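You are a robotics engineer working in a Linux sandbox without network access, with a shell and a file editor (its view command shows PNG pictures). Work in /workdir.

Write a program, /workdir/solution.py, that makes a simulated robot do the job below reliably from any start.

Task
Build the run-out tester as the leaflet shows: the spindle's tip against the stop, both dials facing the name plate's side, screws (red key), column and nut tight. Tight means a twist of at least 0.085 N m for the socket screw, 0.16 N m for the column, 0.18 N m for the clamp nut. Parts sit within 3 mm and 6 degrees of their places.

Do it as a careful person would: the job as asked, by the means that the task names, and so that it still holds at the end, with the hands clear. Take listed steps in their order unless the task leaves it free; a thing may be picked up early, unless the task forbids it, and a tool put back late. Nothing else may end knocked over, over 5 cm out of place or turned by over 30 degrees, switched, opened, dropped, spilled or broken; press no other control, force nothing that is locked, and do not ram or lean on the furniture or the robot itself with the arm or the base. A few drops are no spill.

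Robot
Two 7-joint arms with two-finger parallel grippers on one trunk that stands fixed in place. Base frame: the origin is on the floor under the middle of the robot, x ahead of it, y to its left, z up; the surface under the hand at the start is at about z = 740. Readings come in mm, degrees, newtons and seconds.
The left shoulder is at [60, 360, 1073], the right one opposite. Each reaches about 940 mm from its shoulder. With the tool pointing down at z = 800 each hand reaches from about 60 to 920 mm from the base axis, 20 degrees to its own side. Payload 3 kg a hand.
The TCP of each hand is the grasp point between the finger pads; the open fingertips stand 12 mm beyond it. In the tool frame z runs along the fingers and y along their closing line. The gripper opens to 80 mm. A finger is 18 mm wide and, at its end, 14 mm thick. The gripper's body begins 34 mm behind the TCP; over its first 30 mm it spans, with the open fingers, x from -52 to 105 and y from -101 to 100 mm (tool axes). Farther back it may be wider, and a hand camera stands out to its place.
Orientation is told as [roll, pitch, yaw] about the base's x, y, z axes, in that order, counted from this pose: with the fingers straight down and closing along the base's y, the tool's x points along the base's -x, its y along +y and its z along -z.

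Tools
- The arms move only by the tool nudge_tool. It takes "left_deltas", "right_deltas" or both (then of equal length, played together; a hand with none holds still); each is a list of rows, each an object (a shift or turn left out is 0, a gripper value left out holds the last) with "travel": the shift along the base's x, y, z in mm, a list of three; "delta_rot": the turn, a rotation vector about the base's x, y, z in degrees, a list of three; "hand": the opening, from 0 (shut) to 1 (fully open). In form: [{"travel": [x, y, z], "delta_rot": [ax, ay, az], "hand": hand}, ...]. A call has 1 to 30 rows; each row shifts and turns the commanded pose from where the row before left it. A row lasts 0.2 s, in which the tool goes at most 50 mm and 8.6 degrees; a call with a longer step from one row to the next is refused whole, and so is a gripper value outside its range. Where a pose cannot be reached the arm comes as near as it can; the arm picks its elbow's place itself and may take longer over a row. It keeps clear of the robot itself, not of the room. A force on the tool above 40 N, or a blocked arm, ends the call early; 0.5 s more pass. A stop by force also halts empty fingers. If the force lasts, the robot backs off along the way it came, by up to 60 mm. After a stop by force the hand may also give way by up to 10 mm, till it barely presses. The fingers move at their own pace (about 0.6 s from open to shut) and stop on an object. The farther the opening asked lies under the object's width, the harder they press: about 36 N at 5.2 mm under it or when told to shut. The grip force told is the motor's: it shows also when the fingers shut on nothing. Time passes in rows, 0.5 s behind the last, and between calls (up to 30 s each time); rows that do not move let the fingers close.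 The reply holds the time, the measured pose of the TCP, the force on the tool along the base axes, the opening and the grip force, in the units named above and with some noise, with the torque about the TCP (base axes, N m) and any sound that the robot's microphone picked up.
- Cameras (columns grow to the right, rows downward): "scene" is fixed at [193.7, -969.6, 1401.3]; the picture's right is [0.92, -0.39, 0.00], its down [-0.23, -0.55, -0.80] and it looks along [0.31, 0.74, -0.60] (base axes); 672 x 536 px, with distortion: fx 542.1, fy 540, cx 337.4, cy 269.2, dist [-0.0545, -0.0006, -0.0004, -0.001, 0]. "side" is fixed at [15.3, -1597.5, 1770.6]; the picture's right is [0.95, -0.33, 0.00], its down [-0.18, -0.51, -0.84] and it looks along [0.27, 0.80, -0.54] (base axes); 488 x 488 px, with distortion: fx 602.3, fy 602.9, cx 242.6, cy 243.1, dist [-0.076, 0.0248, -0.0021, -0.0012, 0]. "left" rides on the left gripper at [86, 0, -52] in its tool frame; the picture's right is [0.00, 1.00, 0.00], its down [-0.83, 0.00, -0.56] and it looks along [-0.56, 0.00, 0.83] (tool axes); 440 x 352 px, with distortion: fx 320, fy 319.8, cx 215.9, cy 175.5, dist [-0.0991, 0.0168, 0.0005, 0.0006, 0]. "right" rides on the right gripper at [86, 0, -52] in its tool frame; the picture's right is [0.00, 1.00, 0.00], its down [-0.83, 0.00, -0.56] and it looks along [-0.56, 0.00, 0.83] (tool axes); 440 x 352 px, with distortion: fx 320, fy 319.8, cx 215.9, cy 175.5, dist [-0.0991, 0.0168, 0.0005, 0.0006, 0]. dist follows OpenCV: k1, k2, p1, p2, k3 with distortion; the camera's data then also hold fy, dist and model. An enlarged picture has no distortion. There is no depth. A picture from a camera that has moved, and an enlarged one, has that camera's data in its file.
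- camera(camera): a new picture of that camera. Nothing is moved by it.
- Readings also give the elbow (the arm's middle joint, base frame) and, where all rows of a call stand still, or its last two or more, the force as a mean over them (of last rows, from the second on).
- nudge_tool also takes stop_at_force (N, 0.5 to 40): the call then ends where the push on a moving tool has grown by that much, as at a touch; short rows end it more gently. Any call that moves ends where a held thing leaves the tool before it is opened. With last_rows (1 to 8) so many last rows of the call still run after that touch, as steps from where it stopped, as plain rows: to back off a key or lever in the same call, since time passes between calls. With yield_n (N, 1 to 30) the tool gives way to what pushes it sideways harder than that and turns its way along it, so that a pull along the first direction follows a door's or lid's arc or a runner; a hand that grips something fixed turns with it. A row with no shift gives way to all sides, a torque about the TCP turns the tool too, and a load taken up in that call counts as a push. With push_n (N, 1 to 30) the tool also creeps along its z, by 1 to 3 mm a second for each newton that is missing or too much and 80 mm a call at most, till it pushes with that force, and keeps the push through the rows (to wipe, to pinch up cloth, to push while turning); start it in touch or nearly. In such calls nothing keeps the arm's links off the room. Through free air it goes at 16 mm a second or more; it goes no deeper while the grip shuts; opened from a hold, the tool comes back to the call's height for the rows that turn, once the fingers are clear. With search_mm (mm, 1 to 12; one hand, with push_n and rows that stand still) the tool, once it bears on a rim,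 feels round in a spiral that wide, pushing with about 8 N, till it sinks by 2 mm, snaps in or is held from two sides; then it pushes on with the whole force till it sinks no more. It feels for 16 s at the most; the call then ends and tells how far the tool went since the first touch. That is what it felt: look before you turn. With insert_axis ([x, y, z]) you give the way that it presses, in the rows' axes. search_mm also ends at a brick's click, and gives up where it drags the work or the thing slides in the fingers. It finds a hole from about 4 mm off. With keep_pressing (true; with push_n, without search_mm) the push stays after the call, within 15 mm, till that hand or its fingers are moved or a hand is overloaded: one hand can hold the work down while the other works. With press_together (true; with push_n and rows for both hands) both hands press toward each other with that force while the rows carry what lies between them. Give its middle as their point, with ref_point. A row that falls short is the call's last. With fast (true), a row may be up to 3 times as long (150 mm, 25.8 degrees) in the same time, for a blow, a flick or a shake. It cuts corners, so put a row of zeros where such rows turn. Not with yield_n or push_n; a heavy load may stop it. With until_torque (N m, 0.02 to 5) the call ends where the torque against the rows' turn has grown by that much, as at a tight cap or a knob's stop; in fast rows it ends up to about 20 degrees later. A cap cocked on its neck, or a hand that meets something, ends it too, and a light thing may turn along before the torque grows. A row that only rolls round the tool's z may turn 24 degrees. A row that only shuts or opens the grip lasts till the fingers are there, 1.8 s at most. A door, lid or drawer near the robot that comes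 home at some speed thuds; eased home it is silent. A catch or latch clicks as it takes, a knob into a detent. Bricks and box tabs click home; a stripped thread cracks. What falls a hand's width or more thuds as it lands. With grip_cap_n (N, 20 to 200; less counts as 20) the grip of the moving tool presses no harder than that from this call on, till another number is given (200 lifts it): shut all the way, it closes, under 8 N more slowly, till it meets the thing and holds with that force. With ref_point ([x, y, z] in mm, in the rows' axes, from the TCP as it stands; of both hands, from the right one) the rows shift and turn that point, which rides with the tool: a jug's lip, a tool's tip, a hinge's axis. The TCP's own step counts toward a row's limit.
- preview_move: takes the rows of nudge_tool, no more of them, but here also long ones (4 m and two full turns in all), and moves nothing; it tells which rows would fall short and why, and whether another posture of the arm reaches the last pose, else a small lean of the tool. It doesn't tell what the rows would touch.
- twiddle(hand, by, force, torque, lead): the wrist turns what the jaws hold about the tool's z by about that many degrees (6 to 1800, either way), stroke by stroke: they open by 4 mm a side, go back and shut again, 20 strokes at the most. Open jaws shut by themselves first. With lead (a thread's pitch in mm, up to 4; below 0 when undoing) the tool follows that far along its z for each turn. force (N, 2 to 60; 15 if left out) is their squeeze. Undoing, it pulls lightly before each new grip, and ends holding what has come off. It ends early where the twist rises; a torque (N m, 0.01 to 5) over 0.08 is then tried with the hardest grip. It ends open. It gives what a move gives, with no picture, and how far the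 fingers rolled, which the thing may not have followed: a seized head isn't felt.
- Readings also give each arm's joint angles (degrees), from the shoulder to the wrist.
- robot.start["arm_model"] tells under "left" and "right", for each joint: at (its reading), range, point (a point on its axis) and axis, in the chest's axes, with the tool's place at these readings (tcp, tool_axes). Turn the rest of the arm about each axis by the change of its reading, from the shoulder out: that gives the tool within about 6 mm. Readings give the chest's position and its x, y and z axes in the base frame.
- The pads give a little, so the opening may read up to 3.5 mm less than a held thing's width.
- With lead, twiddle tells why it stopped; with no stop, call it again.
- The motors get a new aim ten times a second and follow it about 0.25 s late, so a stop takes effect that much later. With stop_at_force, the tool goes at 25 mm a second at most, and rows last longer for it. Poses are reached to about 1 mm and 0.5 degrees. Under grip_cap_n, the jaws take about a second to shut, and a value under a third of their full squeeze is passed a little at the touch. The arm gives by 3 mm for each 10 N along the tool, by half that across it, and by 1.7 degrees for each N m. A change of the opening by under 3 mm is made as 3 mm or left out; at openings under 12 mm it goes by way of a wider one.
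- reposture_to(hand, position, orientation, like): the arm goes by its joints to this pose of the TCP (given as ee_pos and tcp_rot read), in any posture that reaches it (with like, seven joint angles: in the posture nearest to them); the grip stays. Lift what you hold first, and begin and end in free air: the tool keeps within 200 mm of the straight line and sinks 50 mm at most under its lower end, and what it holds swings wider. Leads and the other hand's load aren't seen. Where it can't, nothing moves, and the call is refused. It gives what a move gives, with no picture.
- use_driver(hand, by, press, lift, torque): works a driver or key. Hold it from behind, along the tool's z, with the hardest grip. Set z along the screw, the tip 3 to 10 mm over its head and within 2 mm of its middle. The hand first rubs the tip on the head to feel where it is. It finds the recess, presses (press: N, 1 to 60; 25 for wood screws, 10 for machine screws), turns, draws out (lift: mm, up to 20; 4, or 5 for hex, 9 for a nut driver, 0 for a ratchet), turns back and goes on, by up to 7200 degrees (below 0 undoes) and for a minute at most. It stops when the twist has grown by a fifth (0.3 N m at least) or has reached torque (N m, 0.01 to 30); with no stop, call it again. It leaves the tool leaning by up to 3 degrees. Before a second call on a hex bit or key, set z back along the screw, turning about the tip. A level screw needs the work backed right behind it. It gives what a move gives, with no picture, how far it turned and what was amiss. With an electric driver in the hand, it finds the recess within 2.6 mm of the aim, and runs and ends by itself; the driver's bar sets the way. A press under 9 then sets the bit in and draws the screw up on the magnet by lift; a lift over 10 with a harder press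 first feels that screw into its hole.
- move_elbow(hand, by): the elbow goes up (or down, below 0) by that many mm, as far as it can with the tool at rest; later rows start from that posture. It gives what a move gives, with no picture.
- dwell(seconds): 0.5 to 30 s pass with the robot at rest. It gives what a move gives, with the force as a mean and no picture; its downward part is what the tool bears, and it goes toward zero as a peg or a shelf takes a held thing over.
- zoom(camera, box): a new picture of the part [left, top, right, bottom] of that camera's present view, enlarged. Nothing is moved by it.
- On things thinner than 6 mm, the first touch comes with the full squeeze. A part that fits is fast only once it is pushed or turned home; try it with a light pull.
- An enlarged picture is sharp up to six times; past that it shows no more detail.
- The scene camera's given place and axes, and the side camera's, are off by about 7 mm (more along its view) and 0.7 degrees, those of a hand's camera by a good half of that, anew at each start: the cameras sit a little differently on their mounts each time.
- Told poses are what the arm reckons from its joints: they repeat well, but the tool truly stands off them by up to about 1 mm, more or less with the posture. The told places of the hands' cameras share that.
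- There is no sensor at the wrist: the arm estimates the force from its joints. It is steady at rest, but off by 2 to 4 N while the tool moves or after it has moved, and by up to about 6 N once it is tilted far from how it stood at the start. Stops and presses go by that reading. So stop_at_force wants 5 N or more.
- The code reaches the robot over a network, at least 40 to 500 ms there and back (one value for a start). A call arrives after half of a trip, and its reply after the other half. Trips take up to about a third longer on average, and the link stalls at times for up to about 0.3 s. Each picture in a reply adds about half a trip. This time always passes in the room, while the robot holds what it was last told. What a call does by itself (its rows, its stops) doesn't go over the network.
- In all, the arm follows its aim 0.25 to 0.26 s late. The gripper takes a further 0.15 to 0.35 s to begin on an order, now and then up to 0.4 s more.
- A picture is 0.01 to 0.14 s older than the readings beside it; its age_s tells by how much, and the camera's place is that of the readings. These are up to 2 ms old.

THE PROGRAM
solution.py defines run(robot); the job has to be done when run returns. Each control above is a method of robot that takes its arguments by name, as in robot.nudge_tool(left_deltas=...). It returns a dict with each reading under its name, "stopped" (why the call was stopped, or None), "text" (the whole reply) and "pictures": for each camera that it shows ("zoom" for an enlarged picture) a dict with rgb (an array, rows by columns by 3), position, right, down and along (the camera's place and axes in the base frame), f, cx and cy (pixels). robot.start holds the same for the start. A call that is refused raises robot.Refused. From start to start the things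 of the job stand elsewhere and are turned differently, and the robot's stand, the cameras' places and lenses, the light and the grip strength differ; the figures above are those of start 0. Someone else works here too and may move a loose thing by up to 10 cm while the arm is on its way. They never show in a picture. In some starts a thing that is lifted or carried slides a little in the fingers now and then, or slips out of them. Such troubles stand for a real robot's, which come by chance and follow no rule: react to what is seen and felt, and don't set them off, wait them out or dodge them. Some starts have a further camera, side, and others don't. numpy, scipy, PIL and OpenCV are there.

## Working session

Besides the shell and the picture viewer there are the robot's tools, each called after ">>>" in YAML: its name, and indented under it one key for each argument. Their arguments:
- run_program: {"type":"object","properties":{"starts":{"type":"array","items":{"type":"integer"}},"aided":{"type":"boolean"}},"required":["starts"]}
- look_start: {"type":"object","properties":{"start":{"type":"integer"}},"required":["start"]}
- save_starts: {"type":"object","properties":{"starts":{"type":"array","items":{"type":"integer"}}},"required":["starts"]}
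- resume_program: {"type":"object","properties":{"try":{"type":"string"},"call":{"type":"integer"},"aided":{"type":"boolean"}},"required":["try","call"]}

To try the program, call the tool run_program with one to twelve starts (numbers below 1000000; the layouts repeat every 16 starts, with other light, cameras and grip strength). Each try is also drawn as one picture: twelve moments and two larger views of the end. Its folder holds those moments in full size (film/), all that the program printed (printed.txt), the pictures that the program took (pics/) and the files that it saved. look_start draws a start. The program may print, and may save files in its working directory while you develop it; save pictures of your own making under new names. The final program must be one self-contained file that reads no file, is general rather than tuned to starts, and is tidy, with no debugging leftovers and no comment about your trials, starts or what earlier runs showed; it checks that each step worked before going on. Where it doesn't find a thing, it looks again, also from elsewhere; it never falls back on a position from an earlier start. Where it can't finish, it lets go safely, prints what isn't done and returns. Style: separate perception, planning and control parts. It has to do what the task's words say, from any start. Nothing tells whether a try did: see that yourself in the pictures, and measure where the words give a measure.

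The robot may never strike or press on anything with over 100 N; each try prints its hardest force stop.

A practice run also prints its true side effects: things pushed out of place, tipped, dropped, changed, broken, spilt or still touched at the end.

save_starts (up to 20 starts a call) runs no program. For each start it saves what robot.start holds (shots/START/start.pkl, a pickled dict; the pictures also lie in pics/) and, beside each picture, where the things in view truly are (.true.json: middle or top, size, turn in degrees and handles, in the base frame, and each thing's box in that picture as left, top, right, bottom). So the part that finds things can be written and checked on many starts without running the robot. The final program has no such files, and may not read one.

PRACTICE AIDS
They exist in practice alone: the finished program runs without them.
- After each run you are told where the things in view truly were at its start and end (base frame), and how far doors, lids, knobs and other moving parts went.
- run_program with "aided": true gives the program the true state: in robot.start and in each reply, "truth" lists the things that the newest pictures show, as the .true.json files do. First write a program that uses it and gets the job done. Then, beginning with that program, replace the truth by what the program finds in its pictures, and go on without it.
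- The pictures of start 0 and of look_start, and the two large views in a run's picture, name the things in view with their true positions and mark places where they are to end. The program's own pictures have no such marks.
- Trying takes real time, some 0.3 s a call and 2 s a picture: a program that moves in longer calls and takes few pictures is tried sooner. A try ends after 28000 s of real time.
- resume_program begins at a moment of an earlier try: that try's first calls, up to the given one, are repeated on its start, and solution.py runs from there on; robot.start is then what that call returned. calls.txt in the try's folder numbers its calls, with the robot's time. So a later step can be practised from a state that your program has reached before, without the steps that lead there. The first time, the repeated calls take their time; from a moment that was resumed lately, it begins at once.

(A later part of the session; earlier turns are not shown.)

```bash
cd /workdir && cut -c1-400 runs/025_start6/log.txt | sed "s/{'hand.*'torque'//" | head -40
```

```text
[188 t0 c1] TRUE [('test', [561.0, -5.0, 751.0], -175.0, 0), ('sock', [518.0, 42.0, 767.0], 80.0, 0), ('sock', [606.0, 50.0, 762.0], -40.0, 0), ('red ', [607.0, 50.0, 832.0], 140.0, 1)]
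[189 t0 c1] in_hand 0.54 [-0.6, 0.1, -0.1] [-0.7 -1.4 -0.2]
[189 t0 c1] tip [-46.5 -56.2  12.6] lean 3.9
[193 t496 c1]     use_driver l 0 : 0.15} F [0.0, 0.5, 2.0] Tz -0.05 w 14.3 z 882.0 yaw -9 :: turned: 0.0 | stopped: the bit has found no recess
[193 t496 c1] {'stopped': 'the bit has found no recess', 't': 495.6, 'turned': 0.0}
[194 t496 c1] TRUE [('test', [561.0, -5.0, 751.0], -175.0, 0), ('sock', [518.0, 42.0, 767.0], 80.0, 0), ('sock', [606.0, 50.0, 762.0], -60.0, 0), ('red ', [611.0, 44.0, 831.0], -10.0, 1)]
[195 t496 c1] in_hand 0.56 [0.4, -0.1, -0.4] [-0.5  1.6 -0.3]
[195 t496 c1] tip [-54.2 -44.2  12.1] lean 0.4
[199 t515 c1]     use_driver l 0 : 0.15} F [-1.1, 0.5, 1.1] Tz 0.01 w 14.3 z 875.9 yaw -140 :: turned: 20.0 | stopped: the twist has grown
[199 t515 c1] {'stopped': 'the twist has grown', 't': 514.8, 'turned': 20.0}
[200 t515 c1] TRUE [('test', [561.0, -5.0, 751.0], -175.0, 0), ('sock', [518.0, 42.0, 767.0], 80.0, 0), ('sock', [606.0, 50.0, 762.0], -141.0, 0), ('red ', [607.0, 51.0, 825.0], -140.0, 1)]
[201 t515 c1] in_hand 0.78 [0.2, -0.1, -0.2] [-0.  -0.1 -0.2]
[201 t515 c1] tip [-47.6 -50.4   6.2] lean 2.0
[205 t535 c1]     use_driver l 0 : 0.25} F [-0.8, -1.4, 0.7] Tz -0.01 w 14.3 z 876.1 yaw 28 :: turned: 5.0 | stopped: the twist has grown
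[205 t535 c1] {'stopped': 'the twist has grown', 't': 535.3, 'turned': 5.0}
[206 t535 c1] TRUE [('test', [561.0, -5.0, 751.0], -175.0, 0), ('sock', [518.0, 42.0, 767.0], 80.0, 0), ('sock', [606.0, 50.0, 762.0], -154.0, 0), ('red ', [606.0, 50.0, 825.0], 28.0, 0)]
[207 t535 c1] in_hand 0.56 [0.5, 0.0, -0.2] [0.  0.9 0.1]
[207 t535 c1] tip [-48.7 -50.7   6.5] lean 0.5
[211 t582 c1]     use_driver l 0 : 0.4} F [0.0, -1.6, -0.1] Tz -0.12 w 14.3 z 876.0 yaw -105 :: turned: 5.0 | stopped: the twist has grown
[211 t582 c1] {'stopped': 'the twist has grown', 't': 582.2, 'turned': 5.0}
[212 t582 c1] TRUE [('test', [561.0, -5.0, 751.0], -175.0, 0), ('sock', [518.0, 42.0, 767.0], 80.0, 0), ('sock', [606.0, 50.0, 762.0], -167.0, 0), ('red ', [607.0, 50.0, 825.0], -105.0, 1)]
[213 t582 c1] in_hand 0.52 [0.0, 0.0, 0.0] [-0.3 -0.3  0. ]
[213 t582 c1] tip [-49.7 -51.    6.4] lean 1.0
[217 t599 c2]     use_driver l 0 : 0.8} F [-0.5, 0.7, 0.1] Tz -0.07 w 14.3 z 876.1 yaw -125 :: turned: 4.0 | stopped: the grip bears no more twist
[217 t599 c2] {'stopped': 'the grip bears no more twist', 't': 599.1, 'turned': 4.0}
[218 t599 c2] TRUE [('test', [561.0, -5.0, 751.0], -175.0, 0), ('sock', [518.0, 42.0, 767.0], 80.0, 0), ('sock', [606.0, 50.0, 762.0], 178.0, 0), ('red ', [607.0, 50.0, 825.0], -125.0, 1)]
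```

```bash
cd /workdir && wc -l src/* dev/*.py && cat src/00_head.py src/10_geometry.py
```

```text
    12 src/00_head.py
   295 src/10_geometry.py
   158 src/20_models.py
   219 src/30_view.py
   116 src/35_fit.py
   358 src/40_search.py
   111 src/50_kinematics.py
   154 src/55_world.py
   335 src/60_grasps.py
   111 src/70_control.py
   110 src/75_motion.py
   299 src/80_looking.py
   143 src/85_handling.py
    96 src/88_fitting.py
     6 dev/build.py
    36 dev/collect.py
    17 dev/dbg.py
    78 dev/debug.py
    82 dev/dry.py
     6 dev/edit.py
    37 dev/lib.py
   124 dev/measure.py
    32 dev/mini.py
    17 dev/mont.py
    32 dev/rv.py
    13 dev/show.py
    19 dev/t_conf.py
    39 dev/t_fix.py
    25 dev/t_plan.py
    23 dev/why.py
    36 dev/whynot.py
    41 dev/x_exp.py
    25 dev/x_ins.py
    26 dev/x_near.py
     9 dev/x_pop.py
     9 dev/x_rep.py
    10 dev/x_survey.py
    17 dev/x_vee.py
  3276 total
"""Builds the run-out tester with two arms and their hand cameras."""

import contextlib
import itertools
from collections import Counter
from dataclasses import dataclass, field, replace
from functools import cached_property, lru_cache

import cv2
import numpy as np
from scipy.spatial import ConvexHull, cKDTree
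from scipy.spatial.transform import Rotation
# ======================================================================================
# Geometry: poses are 4 x 4 matrices, lengths millimetres, angles degrees
# ======================================================================================

X, Y, Z = np.eye(3)


def unit(v):
    v = np.asarray(v, float)
    return v / np.maximum(np.linalg.norm(v, axis=-1, keepdims=True), 1e-12)


def turn(axis, degrees):
    """The rotation matrix of a turn about an axis."""
    return cv2.Rodrigues(unit(axis) * np.radians(degrees))[0]


def aligning(a, b):
    """The smallest rotation that takes the direction a to b."""
    axis = np.cross(unit(a), unit(b))
    return turn(axis if np.linalg.norm(axis) > 1e-9 else frame(a, X)[:, 0], angle_between(a, b))


def rotvec(R):
    return Rotation.from_matrix(R).as_rotvec(degrees=True)


def angle_between(a, b):
    return float(np.degrees(np.arccos(np.clip(unit(a) @ unit(b), -1, 1))))


def pose(p=(0, 0, 0), R=None):
    T = np.eye(4)
    T[:3, 3] = p
    if R is not None:
        T[:3, :3] = R
    return T


def spin(axis, degrees):
    """The pose that is only a turn."""
    return pose(R=turn(axis, degrees))


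def frame(z, x):
    """The rotation whose z axis is z and whose x axis is as near to x as can be."""
    z = unit(z)
    x = np.asarray(x, float) - z * (z @ x)
    if np.linalg.norm(x) < 1e-6:
        x = np.cross(z, X if abs(z[0]) < 0.9 else Y)
    x = unit(x)
    return np.column_stack([x, np.cross(z, x), z])


def inverse(T):
    return pose(-T[:3, :3].T @ T[:3, 3], T[:3, :3].T)


def apply(T, points):
    return np.asarray(points, float) @ T[:3, :3].T + T[:3, 3]


def shifted(T, d):
    """The pose moved by d along the base's axes."""
    return pose(T[:3, 3] + d, T[:3, :3])


def backed(T, distance):
    """The pose moved back along its own z axis."""
    return shifted(T, -distance * T[:3, 2])


def twisted(T, step, about):
    """The pose moved by step[:3] and turned by step[3:] (radians) about a point."""
    R = cv2.Rodrigues(np.asarray(step[3:], float))[0]
    return pose(R @ (T[:3, 3] - about) + about + step[:3], R @ T[:3, :3])


def gap(A, B):
    """The distance and the angle between two poses."""
    cosine = (np.trace(A[:3, :3].T @ B[:3, :3]) - 1) / 2
    return float(np.linalg.norm(A[:3, 3] - B[:3, 3])), float(np.degrees(np.arccos(np.clip(cosine, -1, 1))))


def heading(v):
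    return float(np.degrees(np.arctan2(v[1], v[0])))


def rectangle(xs, ys, z):
    return np.array([[xs[0], ys[0], z], [xs[1], ys[0], z], [xs[1], ys[1], z], [xs[0], ys[1], z]], float)


def thinned(points, step):
    """One point for each cell of a grid."""
    return points[np.unique(np.floor(points / step).astype(int), axis=0, return_index=True)[1]]


def scatter(triangles, count):
    """Points spread evenly over triangles, and the number of the triangle that each lies on."""
    a, b, c = triangles.transpose(1, 0, 2)
    areas = np.cumsum(np.linalg.norm(np.cross(b - a, c - a), axis=1))
    k = np.arange(count) + 0.5
    on = np.searchsorted(areas, k / count * areas[-1])
    u, v = np.sqrt(k * 0.754878 % 1)[:, None], (k * 0.569840 % 1)[:, None]
    return a[on] * (1 - u) + b[on] * u * (1 - v) + c[on] * u * v, on


class Shape:
    """A rigid thing: edges and coloured spots for the cameras, convex solids for sight lines and room."""

    FACETS = 14

    def __init__(self, spacing, colour):
        self.spacing, self.colour = spacing, colour
        self.points, self.tangents = np.zeros((0, 3)), np.zeros((0, 3))
        self.limb_centres, self.limb_axes, self.limb_radii = np.zeros((0, 3)), np.zeros((0, 3)), np.zeros(0)
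        self.planes, self.first_plane = np.zeros((0, 4)), []
        self.solids, self.holes = [], []

    def paint(self, colour):
        """Sets the colour of the solids that are added next."""
        self.colour = colour
        return self

    def _steps(self, length, least=1):
        n = max(least, int(round(length / self.spacing)))
        return (np.arange(n) + 0.5) / n

    def _edge(self, points, tangents):
        self.points = np.vstack([self.points, points])
        self.tangents = np.vstack([self.tangents, np.broadcast_to(tangents, np.shape(points))])

    def solid(self, corners):
        hull = ConvexHull(corners)
        self.first_plane.append(len(self.planes))
        self.planes = np.vstack([self.planes, np.unique(hull.equations.round(4), axis=0)])
        self.solids.append((hull, self.colour))
        return self

    def line(self, a, b):
        a, b = np.asarray(a, float), np.asarray(b, float)
        self._edge(a + np.outer(self._steps(np.linalg.norm(b - a)), b - a), unit(b - a))
        return self

    def loop(self, corners):
        for a, b in zip(corners, np.roll(corners, -1, axis=0)):
            self.line(a, b)
        return self

    def circle(self, centre, radius, axis=Z):
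        R = frame(axis, X)
        a = 2 * np.pi * self._steps(2 * np.pi * radius, least=12)
        self._edge(centre + radius * (np.outer(np.cos(a), R[:, 0]) + np.outer(np.sin(a), R[:, 1])),
                   np.outer(-np.sin(a), R[:, 0]) + np.outer(np.cos(a), R[:, 1]))
        return self

    def prism(self, outline, along, pieces=None):
        """An outline swept along a vector; pieces lists its convex parts by corner numbers."""
        outline = np.asarray(outline, float)
        self.loop(outline).loop(outline + along)
        for corner in outline:
            self.line(corner, corner + along)
        for piece in pieces or [range(len(outline))]:
            self.solid(np.vstack([outline[list(piece)], outline[list(piece)] + along]))
        return self

    def box(self, xs, ys, zs):
        return self.prism(rectangle(xs, ys, zs[0]), Z * (zs[1] - zs[0]))

    def turned(self, *sections, centre=(0, 0, 0), axis=Z):
        """Coaxial cylinders, each as (radius, from, to, chamfer at from, chamfer at to)."""
        R, centre = frame(axis, X), np.asarray(centre, float)
        a = 2 * np.pi * np.arange(self.FACETS) / self.FACETS
        ring = np.outer(np.cos(a), R[:, 0]) + np.outer(np.sin(a), R[:, 1])
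        for radius, z0, z1, c0, c1 in sections:
            for r, z in ((radius - c0 / 2, z0 + c0 / 2), (radius - c1 / 2, z1 - c1 / 2)):
                self.circle(centre + z * R[:, 2], r, axis)
            rims = [(radius - c0, z0), (radius, z0 + c0), (radius, z1 - c1), (radius - c1, z1)]
            self.solid(np.vstack([centre + z * R[:, 2] + r * ring for r, z in rims]))
            self.sides(centre + (z0 + c0) * R[:, 2], centre + (z1 - c1) * R[:, 2], radius)
        return self

    def sides(self, a, b, radius):
        """The two outlines of a cylinder from a to b, which depend on where it is seen from."""
        centres = a + np.outer(self._steps(np.linalg.norm(b - a)), b - a)
        for side in (radius, -radius):
            self.limb_centres = np.vstack([self.limb_centres, centres])
            self.limb_axes = np.vstack([self.limb_axes, np.tile(unit(b - a), (len(centres), 1))])
            self.limb_radii = np.append(self.limb_radii, np.full(len(centres), side))
        return self

    def rounded_box(self, xs, ys, zs, radius):
        inner = np.array(list(itertools.product(*((low + radius, high - radius) for low, high in (xs, ys, zs)))))
        for a, b in itertools.combinations(inner, 2):
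            if np.count_nonzero(a - b) == 1:
                self.sides(a, b, radius)
        ways = unit([way for way in itertools.product((-1, 0, 1), repeat=3) if any(way)])
        return self.solid((inner[:, None] + radius * ways).reshape(-1, 3))

    def hole(self, centre, radius):
        self.holes.append((np.asarray(centre, float), radius))
        return self.circle(self.holes[-1][0], radius)

    @cached_property
    def corners(self):
        return np.vstack([hull.points[hull.vertices] for hull, _ in self.solids])

    @cached_property
    def cores(self):
        """The middles of the solids."""
        return np.array([hull.points[hull.vertices].mean(0) for hull, _ in self.solids])

    @cached_property
    def centre(self):
        return (self.corners.min(0) + self.corners.max(0)) / 2

    @cached_property
    def radius(self):
        return float(np.linalg.norm(self.corners - self.centre, axis=1).max())

    @cached_property
    def skin(self):
        """Points along the edges of all solids."""
        step = 2.0 if self.radius < 100 else 4.0
        lines = [self.corners]
        for hull, _ in self.solids:
            for face, neighbours in enumerate(hull.neighbors):
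                for k, other in enumerate(neighbours):
                    if other > face and hull.equations[face, :3] @ hull.equations[other, :3] < 0.999:
                        a, b = hull.points[np.delete(hull.simplices[face], k)]
                        lines.append(np.linspace(a, b, int(np.linalg.norm(b - a) / step) + 2))
        return thinned(np.vstack(lines), 0.8 * step)

    @cached_property
    def bottoms(self):
        """The directions, in the shape's axes, that point down when it lies at rest."""
        weight = np.average(self.cores, axis=0, weights=[hull.volume for hull, _ in self.solids])
        faces = ConvexHull(self.corners).equations
        feet = weight - faces[:, :3] * (faces[:, :3] @ weight + faces[:, 3])[:, None]
        return faces[(feet @ faces[:, :3].T + faces[:, 3]).max(axis=1) < 1e-3, :3]

    @cached_property
    def spots(self):
        """Spots on the outside: their places, normals and colours, and the area that each stands for."""
        triangles = np.vstack([hull.points[hull.simplices] for hull, _ in self.solids])
        normals = np.vstack([hull.equations[:, :3] for hull, _ in self.solids])
        colours = np.concatenate([np.full(len(hull.simplices), colour) for hull, colour in self.solids])
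        points, on = scatter(triangles, 360)
        outside = self.distance(points + 0.1 * normals[on]) > 0.05
        area = sum(hull.area for hull, _ in self.solids) / len(points)
        return points[outside], normals[on][outside], colours[on][outside], area

    def outline(self, eye, stride=1):
        """The edge points that show from eye, with their tangents; the sides of cylinders included."""
        ray = eye - self.limb_centres
        ray -= self.limb_axes * np.sum(ray * self.limb_axes, axis=1, keepdims=True)
        sine = np.clip(np.abs(self.limb_radii) / (np.linalg.norm(ray, axis=1) + 1e-9), 0, 1)[:, None]
        ray = unit(ray)
        limbs = (self.limb_centres + np.abs(self.limb_radii)[:, None] * sine * ray
                 + self.limb_radii[:, None] * np.sqrt(1 - sine ** 2) * np.cross(self.limb_axes, ray))
        points = np.vstack([self.points, limbs])[::stride]
        tangents = np.vstack([self.tangents, self.limb_axes])[::stride]
        seen = ~self.hides(points, eye) & (np.abs(np.sum(unit(eye - points) * tangents, axis=1)) < 0.96)
        return points[seen], tangents[seen]

    def face(self, eye):
        """The spots that show from eye, with their normals, their colours and the areas that they cover."""
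        points, normals, colours, area = self.spots
        facing = np.sum(unit(eye - points) * normals, axis=1)
        seen = facing > 0.1
        seen[seen] = ~self.hides(points[seen], eye)
        return points[seen], normals[seen], colours[seen], area * facing[seen]

    def halo(self, eye, points, tangents, width):
        """Points a little outside the silhouette, beside those of the edge points that lie on it."""
        aside = width * unit(np.cross(points - eye, tangents))
        beside = np.vstack([points + aside, points - aside])
        return beside[~self.hides(beside + unit(beside - eye) * 2 * self.radius, eye, -0.6 * width)]

    def hides(self, points, eye, shrink=0.15):
        """Which points lie in or behind this shape as seen from eye; the camera's own housing hides nothing."""
        eye = eye + 30 * unit(points - eye)
        normals = self.planes[:, :3].astype(np.float32)
        depth = -(points.astype(np.float32) @ normals.T + (self.planes[:, 3] + shrink).astype(np.float32))
        slope = (eye - points).astype(np.float32) @ normals.T
        slope[np.abs(slope) < 1e-6] = 1e-6
        t = depth / slope
        enter = np.maximum.reduceat(np.where(slope < 0, t, 0), self.first_plane, axis=1)
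        leave = np.minimum.reduceat(np.where(slope > 0, t, 1), self.first_plane, axis=1)
        return (leave > enter).any(axis=1)

    def distance(self, points):
        """A lower bound of the points' distance from the shape, negative inside."""
        d = points @ self.planes[:, :3].T + self.planes[:, 3]
        return np.maximum.reduceat(d, self.first_plane, axis=1).min(axis=1)
```

```bash
cd /workdir && cat src/20_models.py src/55_world.py
```

```text
# ======================================================================================
# Models: the kit, its surroundings and the hand. A part's z axis points up once it is built in
# ======================================================================================

DARK, LIGHT, GREEN, GOLD, BLUE, RED, WOOD, BENCH, GREY = COLOURS = range(9)
SOFT = -1       # stands for the colour of cloth, which may be brushed

TABLE_Z, BOARD_Z, BASE_Z = 740.0, 750.0, 762.0
POCKET_XS, POCKET_DEPTH, VEE_Y, SCREW_Y = (-50.0, 38.0), 5.0, -22.0, -51.0
COLUMN_XY, ROD_XY, STOP_XY = (-6.0, 48.0), (-6.0, 14.0), (-72.5, VEE_Y)


def base_shape():
    shape = Shape(3, GREY).box((-100, 100), (-75, 75), (-14, 0)).box((-104, 104), (-79, 79), (-22, -14))
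    shape.spacing = 1.5
    for x in POCKET_XS:
        shape.loop(rectangle((x - 7.3, x + 7.3), (-60.3, -6.7), 0))
    for xy, radius in ((COLUMN_XY, 4.9), (ROD_XY, 4.1), (STOP_XY, 4.1)):
        shape.hole((*xy, 0), radius)
    return shape


def vee_board_shape():
    shape = Shape(4, WOOD).box((-135, 135), (-155, 155), (-10, 0))
    shape.box((-110, 110), (11, 39), (0, 20.5)).box((60, 110), (-104, -76), (0, 50))
    for x, ys in itertools.product((-50, 34), ((94, 104.5), (115.5, 126))):
        shape.box((x - 4, x + 4), ys, (0, 25))
    shape.spacing = 2
    return shape.hole((-85, 25, 20.5), 3.3).hole((-35, 25, 20.5), 3.3)


def gauge_board_shape():
    shape = Shape(4, WOOD).box((-135, 135), (-155, 155), (-10, 0))
    shape.box((-110, 110), (96.5, 124.5), (0, 46)).box((50, 110), (2, 38), (0, 16.5))
    for x in (-86.5, -20):
        shape.box((x - 4, x + 4), (-135, -50.5), (0, 10))
    shape.spacing = 2
    for x, y, radius, height in ((0, 20, 8, 12), (-70, 20, 3.5, 5), (80.5, -90.5, 3.5, 5)):
        shape.turned((radius, 0, height, 0, 0), centre=(x, y, 0))
    for centre, radius in (((-70, 110.5, 46), 4.5), ((0, 110.5, 46), 4.5), ((80, 20, 16.5), 5.4)):
        shape.hole(centre, radius)
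    return shape


def leaflet_shape():
    sheet = rectangle((-210, 210), (0, 297), 0) @ turn(X, 63).T
    return Shape(8, GREY).loop(sheet).solid(np.vstack([sheet, rectangle((-210, 210), (0, 135), 0)]))


def vee_shape():
    profile = [(15, 0), (15, 34), (7, 34), (0, 27), (-7, 34), (-15, 34), (-15, 9.4), (-38, 9.4), (-38, 0)]
    shape = Shape(1.2, GREEN).prism([(-7, y, z) for y, z in profile], X * 14, [(0, 1, 2, 3), (0, 3, 4, 5, 6), (0, 6, 7, 8)])
    return shape.circle(np.array([0, -29, 9.4]), 3.3).circle(np.array([0, -29, 0]), 3.3)


def arm_shape():
    outline = [(-16, 16), (16, 16), (16, -60), (36, -60), (36, -80), (-36, -80), (-36, -60), (-16, -60)]
    shape = Shape(2, BLUE).prism([(x, y, 0) for x, y in outline], Z * 12, [(0, 1, 2, 7), (3, 4, 5, 6)])
    for (x, y, radius), z in itertools.product(((0, 0, 9.3), (0, -34, 4.3), (-23, -70, 4.2), (23, -70, 4.2)), (0, 12)):
        shape.circle(np.array([x, y, z]), radius)
    return shape


def dial_shape():
    shape = Shape(1.5, LIGHT).turned((20, -9, 6.6, 0.7, 0), (18.8, 8.5, 9.2, 0, 0), axis=-Y)
    shape.turned((7, -26, -19, 0.4, 0), (4, -48, -26, 0.8, 0), (1.6, -68, -48, 1, 0))
    return shape.paint(DARK).turned((21, 6.6, 9, 0, 0.4), axis=-Y).turned((3.25, 19.5, 28, 0, 0.5))


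def key_shape():
    return Shape(2, RED).rounded_box((-33, 33), (-7.5, 7.5), (97, 112), 4).paint(DARK).turned((2.6, 0, 97, 0, 0))


def ring_shape(colour, bore, *sections):
    shape = Shape(1.2, colour).turned(*sections)
    return shape.circle(Z * sections[0][1], bore).circle(Z * sections[-1][2], bore)


@dataclass(eq=False)
class Kind:
    """A sort of thing. round: alike all round its z axis; flip: an axis about which half a turn changes nothing."""
    name: str
    shape: Shape
    colour: int
    count: int = 1
    round: bool = False
    flip: np.ndarray = None

    def likenesses(self, T):
        """The poses that look just like T, the most upright first; turns of a round thing are left out."""
        if self.flip is None:
            return [T]
        flipped = T @ pose(self.shape.centre) @ spin(self.flip, 180) @ pose(-self.shape.centre)
        return [T, flipped] if T[2, 2] >= flipped[2, 2] - 1e-9 else [flipped, T]


BASE = Kind("base", base_shape(), GREY)
VEE_BOARD = Kind("vee board", vee_board_shape(), WOOD)
GAUGE_BOARD = Kind("gauge board", gauge_board_shape(), WOOD)
LEAFLET = Kind("leaflet", leaflet_shape(), GREY)
VEE = Kind("vee block", vee_shape(), GREEN, count=2)
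SCREW = Kind("socket screw", Shape(0.7, DARK).turned((2.85, 0, 16, 0.8, 0), (4.95, 16, 22, 0.3, 0.5)),
             DARK, count=2, round=True)
KEY = Kind("key", key_shape(), RED, flip=Z)
ROD = Kind("guide rod", Shape(1.5, LIGHT).turned((4, 0, 100, 1, 1)), LIGHT, round=True, flip=X)
STOP = Kind("end stop", Shape(1.2, GOLD).turned((4, 0, 14, 1, 0), (6, 14, 52, 0, 0.8)), GOLD, round=True)
SPINDLE = Kind("spindle", Shape(1.5, LIGHT).turned((4, 0, 114, 1, 0), (5.9, 114, 140, 0.5, 1)), LIGHT, round=True)
COLUMN = Kind("column", Shape(1.5, LIGHT).turned((4.8, -12.5, 0, 1, 0), (14.3, 0, 12, 0.7, 0.7), (9, 12, 73, 0, 1),
                                                 (3.8, 73, 94, 0, 1)), LIGHT, round=True)
SLEEVE = Kind("sleeve", ring_shape(DARK, 9.4, (14, 0, 50, 0.6, 0.6)), DARK, round=True, flip=X)
ARM = Kind("gauge arm", arm_shape(), BLUE, flip=Y)
WASHER = Kind("washer", ring_shape(GOLD, 4.4, (14, 0, 8, 0.6, 0.6)), GOLD, round=True, flip=X)
NUT = Kind("clamp nut", ring_shape(DARK, 4.1, (10, 0, 5, 0.5, 0), (16.2, 5, 20, 0.7, 0.7)), DARK, round=True)
DIAL = Kind("dial", dial_shape(), LIGHT, count=2)
PARTS = (ARM, KEY, VEE, STOP, WASHER, DIAL, COLUMN, SPINDLE, ROD, SLEEVE, NUT, SCREW)
HOME = {kind: VEE_BOARD if kind in (VEE, SCREW, KEY, ROD, STOP, SPINDLE) else GAUGE_BOARD for kind in PARTS}

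# Where the boards hold a part when it is stowed.
HOLDERS = {
    KEY: [(VEE_BOARD, pose((85, -90, 0)))],
    ROD: [(VEE_BOARD, pose((85, 25, 0)))],
    STOP: [(VEE_BOARD, pose((25, 25, 6)))],
    SPINDLE: [(VEE_BOARD, pose((-70, 110, 20), frame(X, Y)))],
    SCREW: [(VEE_BOARD, pose((x, 25, 4.5))) for x in (-85, -35)],
    ARM: [(GAUGE_BOARD, pose((-20, -92.5, 10), turn(Z, -90)))],
    COLUMN: [(GAUGE_BOARD, pose((80, 20, 16.5)))],
    DIAL: [(GAUGE_BOARD, pose((x, 110.5, 72), turn(Z, yaw))) for x in (-70, 0) for yaw in (0, 180)],
}


# Edges on the side of a fingertip that faces the camera, as (mm from the pad's face, z) at both ends.
FINGER_MARKS = (((9.2, -5), (9.2, 7)), ((14.3, -5), (14.3, 7)), ((1, 8.95), (8, 8.95)), ((10, 9.15), (13, 9.15)),
                ((1, -6.2), (6.5, -6.2)))


def hand_shape(opening):
    """The gripper, its camera and the last link, in the tool's frame. Its edges are marks on the fingertips."""
    return hand_kind(round(opening)).shape


@lru_cache(maxsize=None)
def hand_kind(opening):
    shape = Shape(3, DARK)
    for sign in (-1, 1):
        def slab(half_x, inner, outer, z):
            return rectangle((-half_x, half_x), (sign * (opening / 2 + inner), sign * (opening / 2 + outer)), z)
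        shape.solid(np.vstack([slab(6.5, 0, 13, 12), slab(9, 0, 14.5, 9.5), slab(9, 0, 14.5, -6)]))
        shape.solid(np.vstack([slab(9, 6, 14.5, -6), slab(10.5, 16, 26, -23)]))
        shape.solid(np.vstack([slab(10.5, 11, 26, -23), slab(10.5, 11, 26, -34)]))
    shape.box((-21, 21), (-102, 102), (-100, -34)).box((-52, -21), (-15, 15), (-100, -40))
    shape.solid(np.array([(x, y, z) for y in (-14, 14) for x, z in ((90, -46), (112, -68), (96, -83), (73, -62))]))
    shape.solid(np.array([(x, y, z) for y in (-7, 7) for x, z in ((21, -89), (21, -104), (80, -66), (85, -78))]))
    shape.turned((46, -215, -100, 0, 0)).box((-15, 15), (-104, -60), (-122, -100))
    shape.solid(np.vstack([rectangle((0, 100), (-32, 32), z) for z in (-148, -110)]) @ turn(Z, 135).T)
    shape.spacing = 0.8
    for sign, ends in itertools.product((-1, 1), FINGER_MARKS):
        shape.line(*((9, sign * (opening / 2 + y), z) for y, z in ends))
    return Kind("hand", shape, DARK)
# ======================================================================================
# Planning: what is on the bench, and the room that it leaves
# ======================================================================================

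class Failure(Exception):
    """A step did not work."""


class World:
    """The things on the bench, as far as they are known."""

    def __init__(self):
        self.base = Thing(BASE)
        self.boards, self.scenery = [], []
        self.parts = [Thing(kind) for kind in PARTS for _ in range(kind.count)]
        self.built = []

    @property
    def fixtures(self):
        return [self.base] + self.boards + self.scenery

    def known(self, *but):
        return [part for part in self.parts if part.T is not None and part not in but]

    def things(self, *but):
        return [thing for thing in self.fixtures + self.parts if thing.T is not None and thing not in but]

    def loose(self, kind=None):
        return [part for part in self.parts if part not in self.built and kind in (None, part.kind)]

    def holders(self, kind):
        return [board.T @ T for board in self.boards for holder, T in HOLDERS.get(kind, ()) if board.kind is holder]

    def unseen(self):
        """Stand-ins, in their holders, for the parts whose place is not known."""
        return [Thing(part.kind, T) for part in self.parts if part.T is None for T in self.holders(part.kind)]

    def move(self, fixture, T):
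        """Gives a fixture a new pose; what is built on the base goes with it."""
        for part in self.built if fixture is self.base else ():
            part.T = T @ inverse(fixture.T) @ part.T
        fixture.T = T

    @property
    def front(self):
        """The x at which the boards begin, a little way in from the bench's edge."""
        return min(apply(board.T, board.shape.corners)[:, 0].min() for board in self.boards)

    def near_edge(self, point):
        return point[0] < self.front + 70

    def on_bench(self, points):
        """Which points lie near the boards or the base, and not before the bench's edge."""
        near = [thing.shape.distance(apply(inverse(thing.T), points)) < 170 for thing in self.boards + [self.base]]
        return np.any(near, axis=0) & (points[:, 0] > self.front - 60)

    def set_down(self, part):
        """Corrects the lean and the height of a part that all but rests on a board or the bench."""
        down, bottoms = -part.T[2, :3], part.shape.bottoms
        if part.kind.round:
            bottoms = np.column_stack([np.outer(np.hypot(*bottoms.T[:2]), unit(down[:2] + 1e-9)), bottoms[:, 2]])
        bottom = part.T[:3, :3] @ bottoms[np.argmax(bottoms @ down)]
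        if angle_between(bottom, -Z) < max(3.5, 120 / part.shape.radius):
            part.T = pose(part.centre, aligning(bottom, -Z) @ part.T[:3, :3]) @ pose(-part.shape.centre)
        corners = apply(part.T, part.shape.corners)
        over_board = [(np.abs(apply(inverse(board.T), corners)[:, :2]) < (133, 153)).all(axis=1) for board in self.boards]
        height = (corners[:, 2] - np.where(np.any(over_board, axis=0), BOARD_Z, TABLE_Z)).min()
        if -3 < height < 1.2:
            part.T = shifted(part.T, -height * Z)


class Room:
    """The free room among some things, and beside the links of an arm."""

    def __init__(self, things, links=np.zeros((0, 3))):
        self.links = links
        self.items = [(thing.shape, inverse(thing.T), apply(thing.T, thing.shape.skin)) for thing in things]
        self.lows = np.array([skin.min(0) for *_, skin in self.items]).reshape(-1, 3)
        self.highs = np.array([skin.max(0) for *_, skin in self.items]).reshape(-1, 3)

    def near(self, low, high):
        return [self.items[i] for i in np.flatnonzero(((self.lows < high) & (self.highs > low)).all(axis=1))]

    def around(self, shape, T, most=15.0):
        """How far a shape at a pose is from everything, up to most; below 0 it collides."""
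        corners, back = apply(T, shape.corners), inverse(T)
        low, high = corners.min(0) - most, corners.max(0) + most
        least = min(most, corners[:, 2].min() - TABLE_Z)
        if len(self.links):
            least = min(least, shape.distance(apply(back, self.links)).min() - LINK_RADIUS)
        for other, other_back, skin in self.near(low, high):
            if least < -1:
                break
            skin = skin[((skin > low) & (skin < high)).all(axis=1)]
            least = min(least, other.distance(apply(other_back, corners)).min(),
                        shape.distance(apply(back, skin)).min() if len(skin) else most)
        return least

    def around_links(self, links, most=15.0):
        """The same for the links of an arm."""
        reach = LINK_RADIUS + most
        gaps = [reach, links[:, 2].min() - TABLE_Z]
        for other, back, skin in self.near(links.min(0) - reach, links.max(0) + reach):
            close = links[other.distance(apply(back, links)) < reach]
            if len(close):
                gaps.append(np.linalg.norm(skin[::4, None] - close, axis=2).min() if other.radius < 200 else
                            other.distance(apply(back, close)).min())
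        if len(self.links):
            gaps.append(np.linalg.norm(links[:, None] - self.links, axis=2).min() - LINK_RADIUS)
        return min(gaps) - LINK_RADIUS

    def posture(self, chain, T):
        """The easiest posture that reaches a pose with its links clear, or None."""
        return next((q for q in chain.postures(T) if self.around_links(chain.links(q)) > 12), None)


def lying_on(part, others):
    """Those of the others that lifting the part would lift or tip."""
    def hit(other):
        room = Room([other])
        now = room.around(part.shape, shifted(part.T, 3 * Z))
        return min(room.around(part.shape, shifted(part.T, rise * Z)) for rise in (7, 12, 20, 35)) < min(now, -1.0) \
            or now < -2.5

    return [other for other in others if other.centre[2] > part.centre[2] - 8 and hit(other)]


def resting_places(world, part, count=16):
    """Poses in which a part could be laid aside, on a board or between the two, with free room round them."""
    bottoms = part.shape.bottoms @ part.T[:3, :3].T
    level = aligning(bottoms[np.argmin(bottoms[:, 2])], -Z) @ part.T[:3, :3]
    body = (part.shape.skin - part.shape.centre) @ level.T
    plan_view = thinned(body * (1, 1, 0), 5)
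    things = world.things(part) + world.unseen()
    skins = np.vstack([apply(thing.T, thing.shape.skin) for thing in things])
    right, left = sorted(board.centre[1] for board in world.boards)
    on_boards = [apply(board.T, (x, y, 0)) for board in world.boards for x in range(-105, 106, 15) for y in range(-120, 121, 15)]
    between = [(x, y, TABLE_Z) for x in range(400, 680, 15) for y in np.arange(right, left, 15)]
    rated = []
    for spots in (np.array(on_boards), np.array(between)):
        empty = [thing.shape.distance(apply(inverse(thing.T), spots + 5 * Z)) > 3 for thing in things]
        spots = spots[np.all(empty, axis=0) & (spots[:, 0] > max(400, world.front + 70))]
        if len(spots):
            clutter = cKDTree(skins[skins[:, 2] > spots[0, 2] - 3, :2])
            away = np.linalg.norm(spots - part.centre, axis=1)
            for yaw in (0, 45, -45, 90, -90):
                outline = plan_view @ turn(Z, yaw).T
                free = clutter.query((spots[:, None] + outline)[..., :2], distance_upper_bound=45)[0].min(axis=1).clip(0, 45)
                rated += [(away[i] / 25 - free[i], spots[i], yaw) for i in np.flatnonzero((free > 8) & (away > 40))]
    chosen = []
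    for _, spot, yaw in sorted(rated, key=lambda entry: entry[0]):
        if len(chosen) < count and all(np.linalg.norm(spot - other) > 40 or yaw != turned for other, turned in chosen):
            chosen.append((spot, yaw))
    return [pose(spot - body[:, 2].min() * Z, turn(Z, yaw) @ level) @ pose(-part.shape.centre) for spot, yaw in chosen]
```

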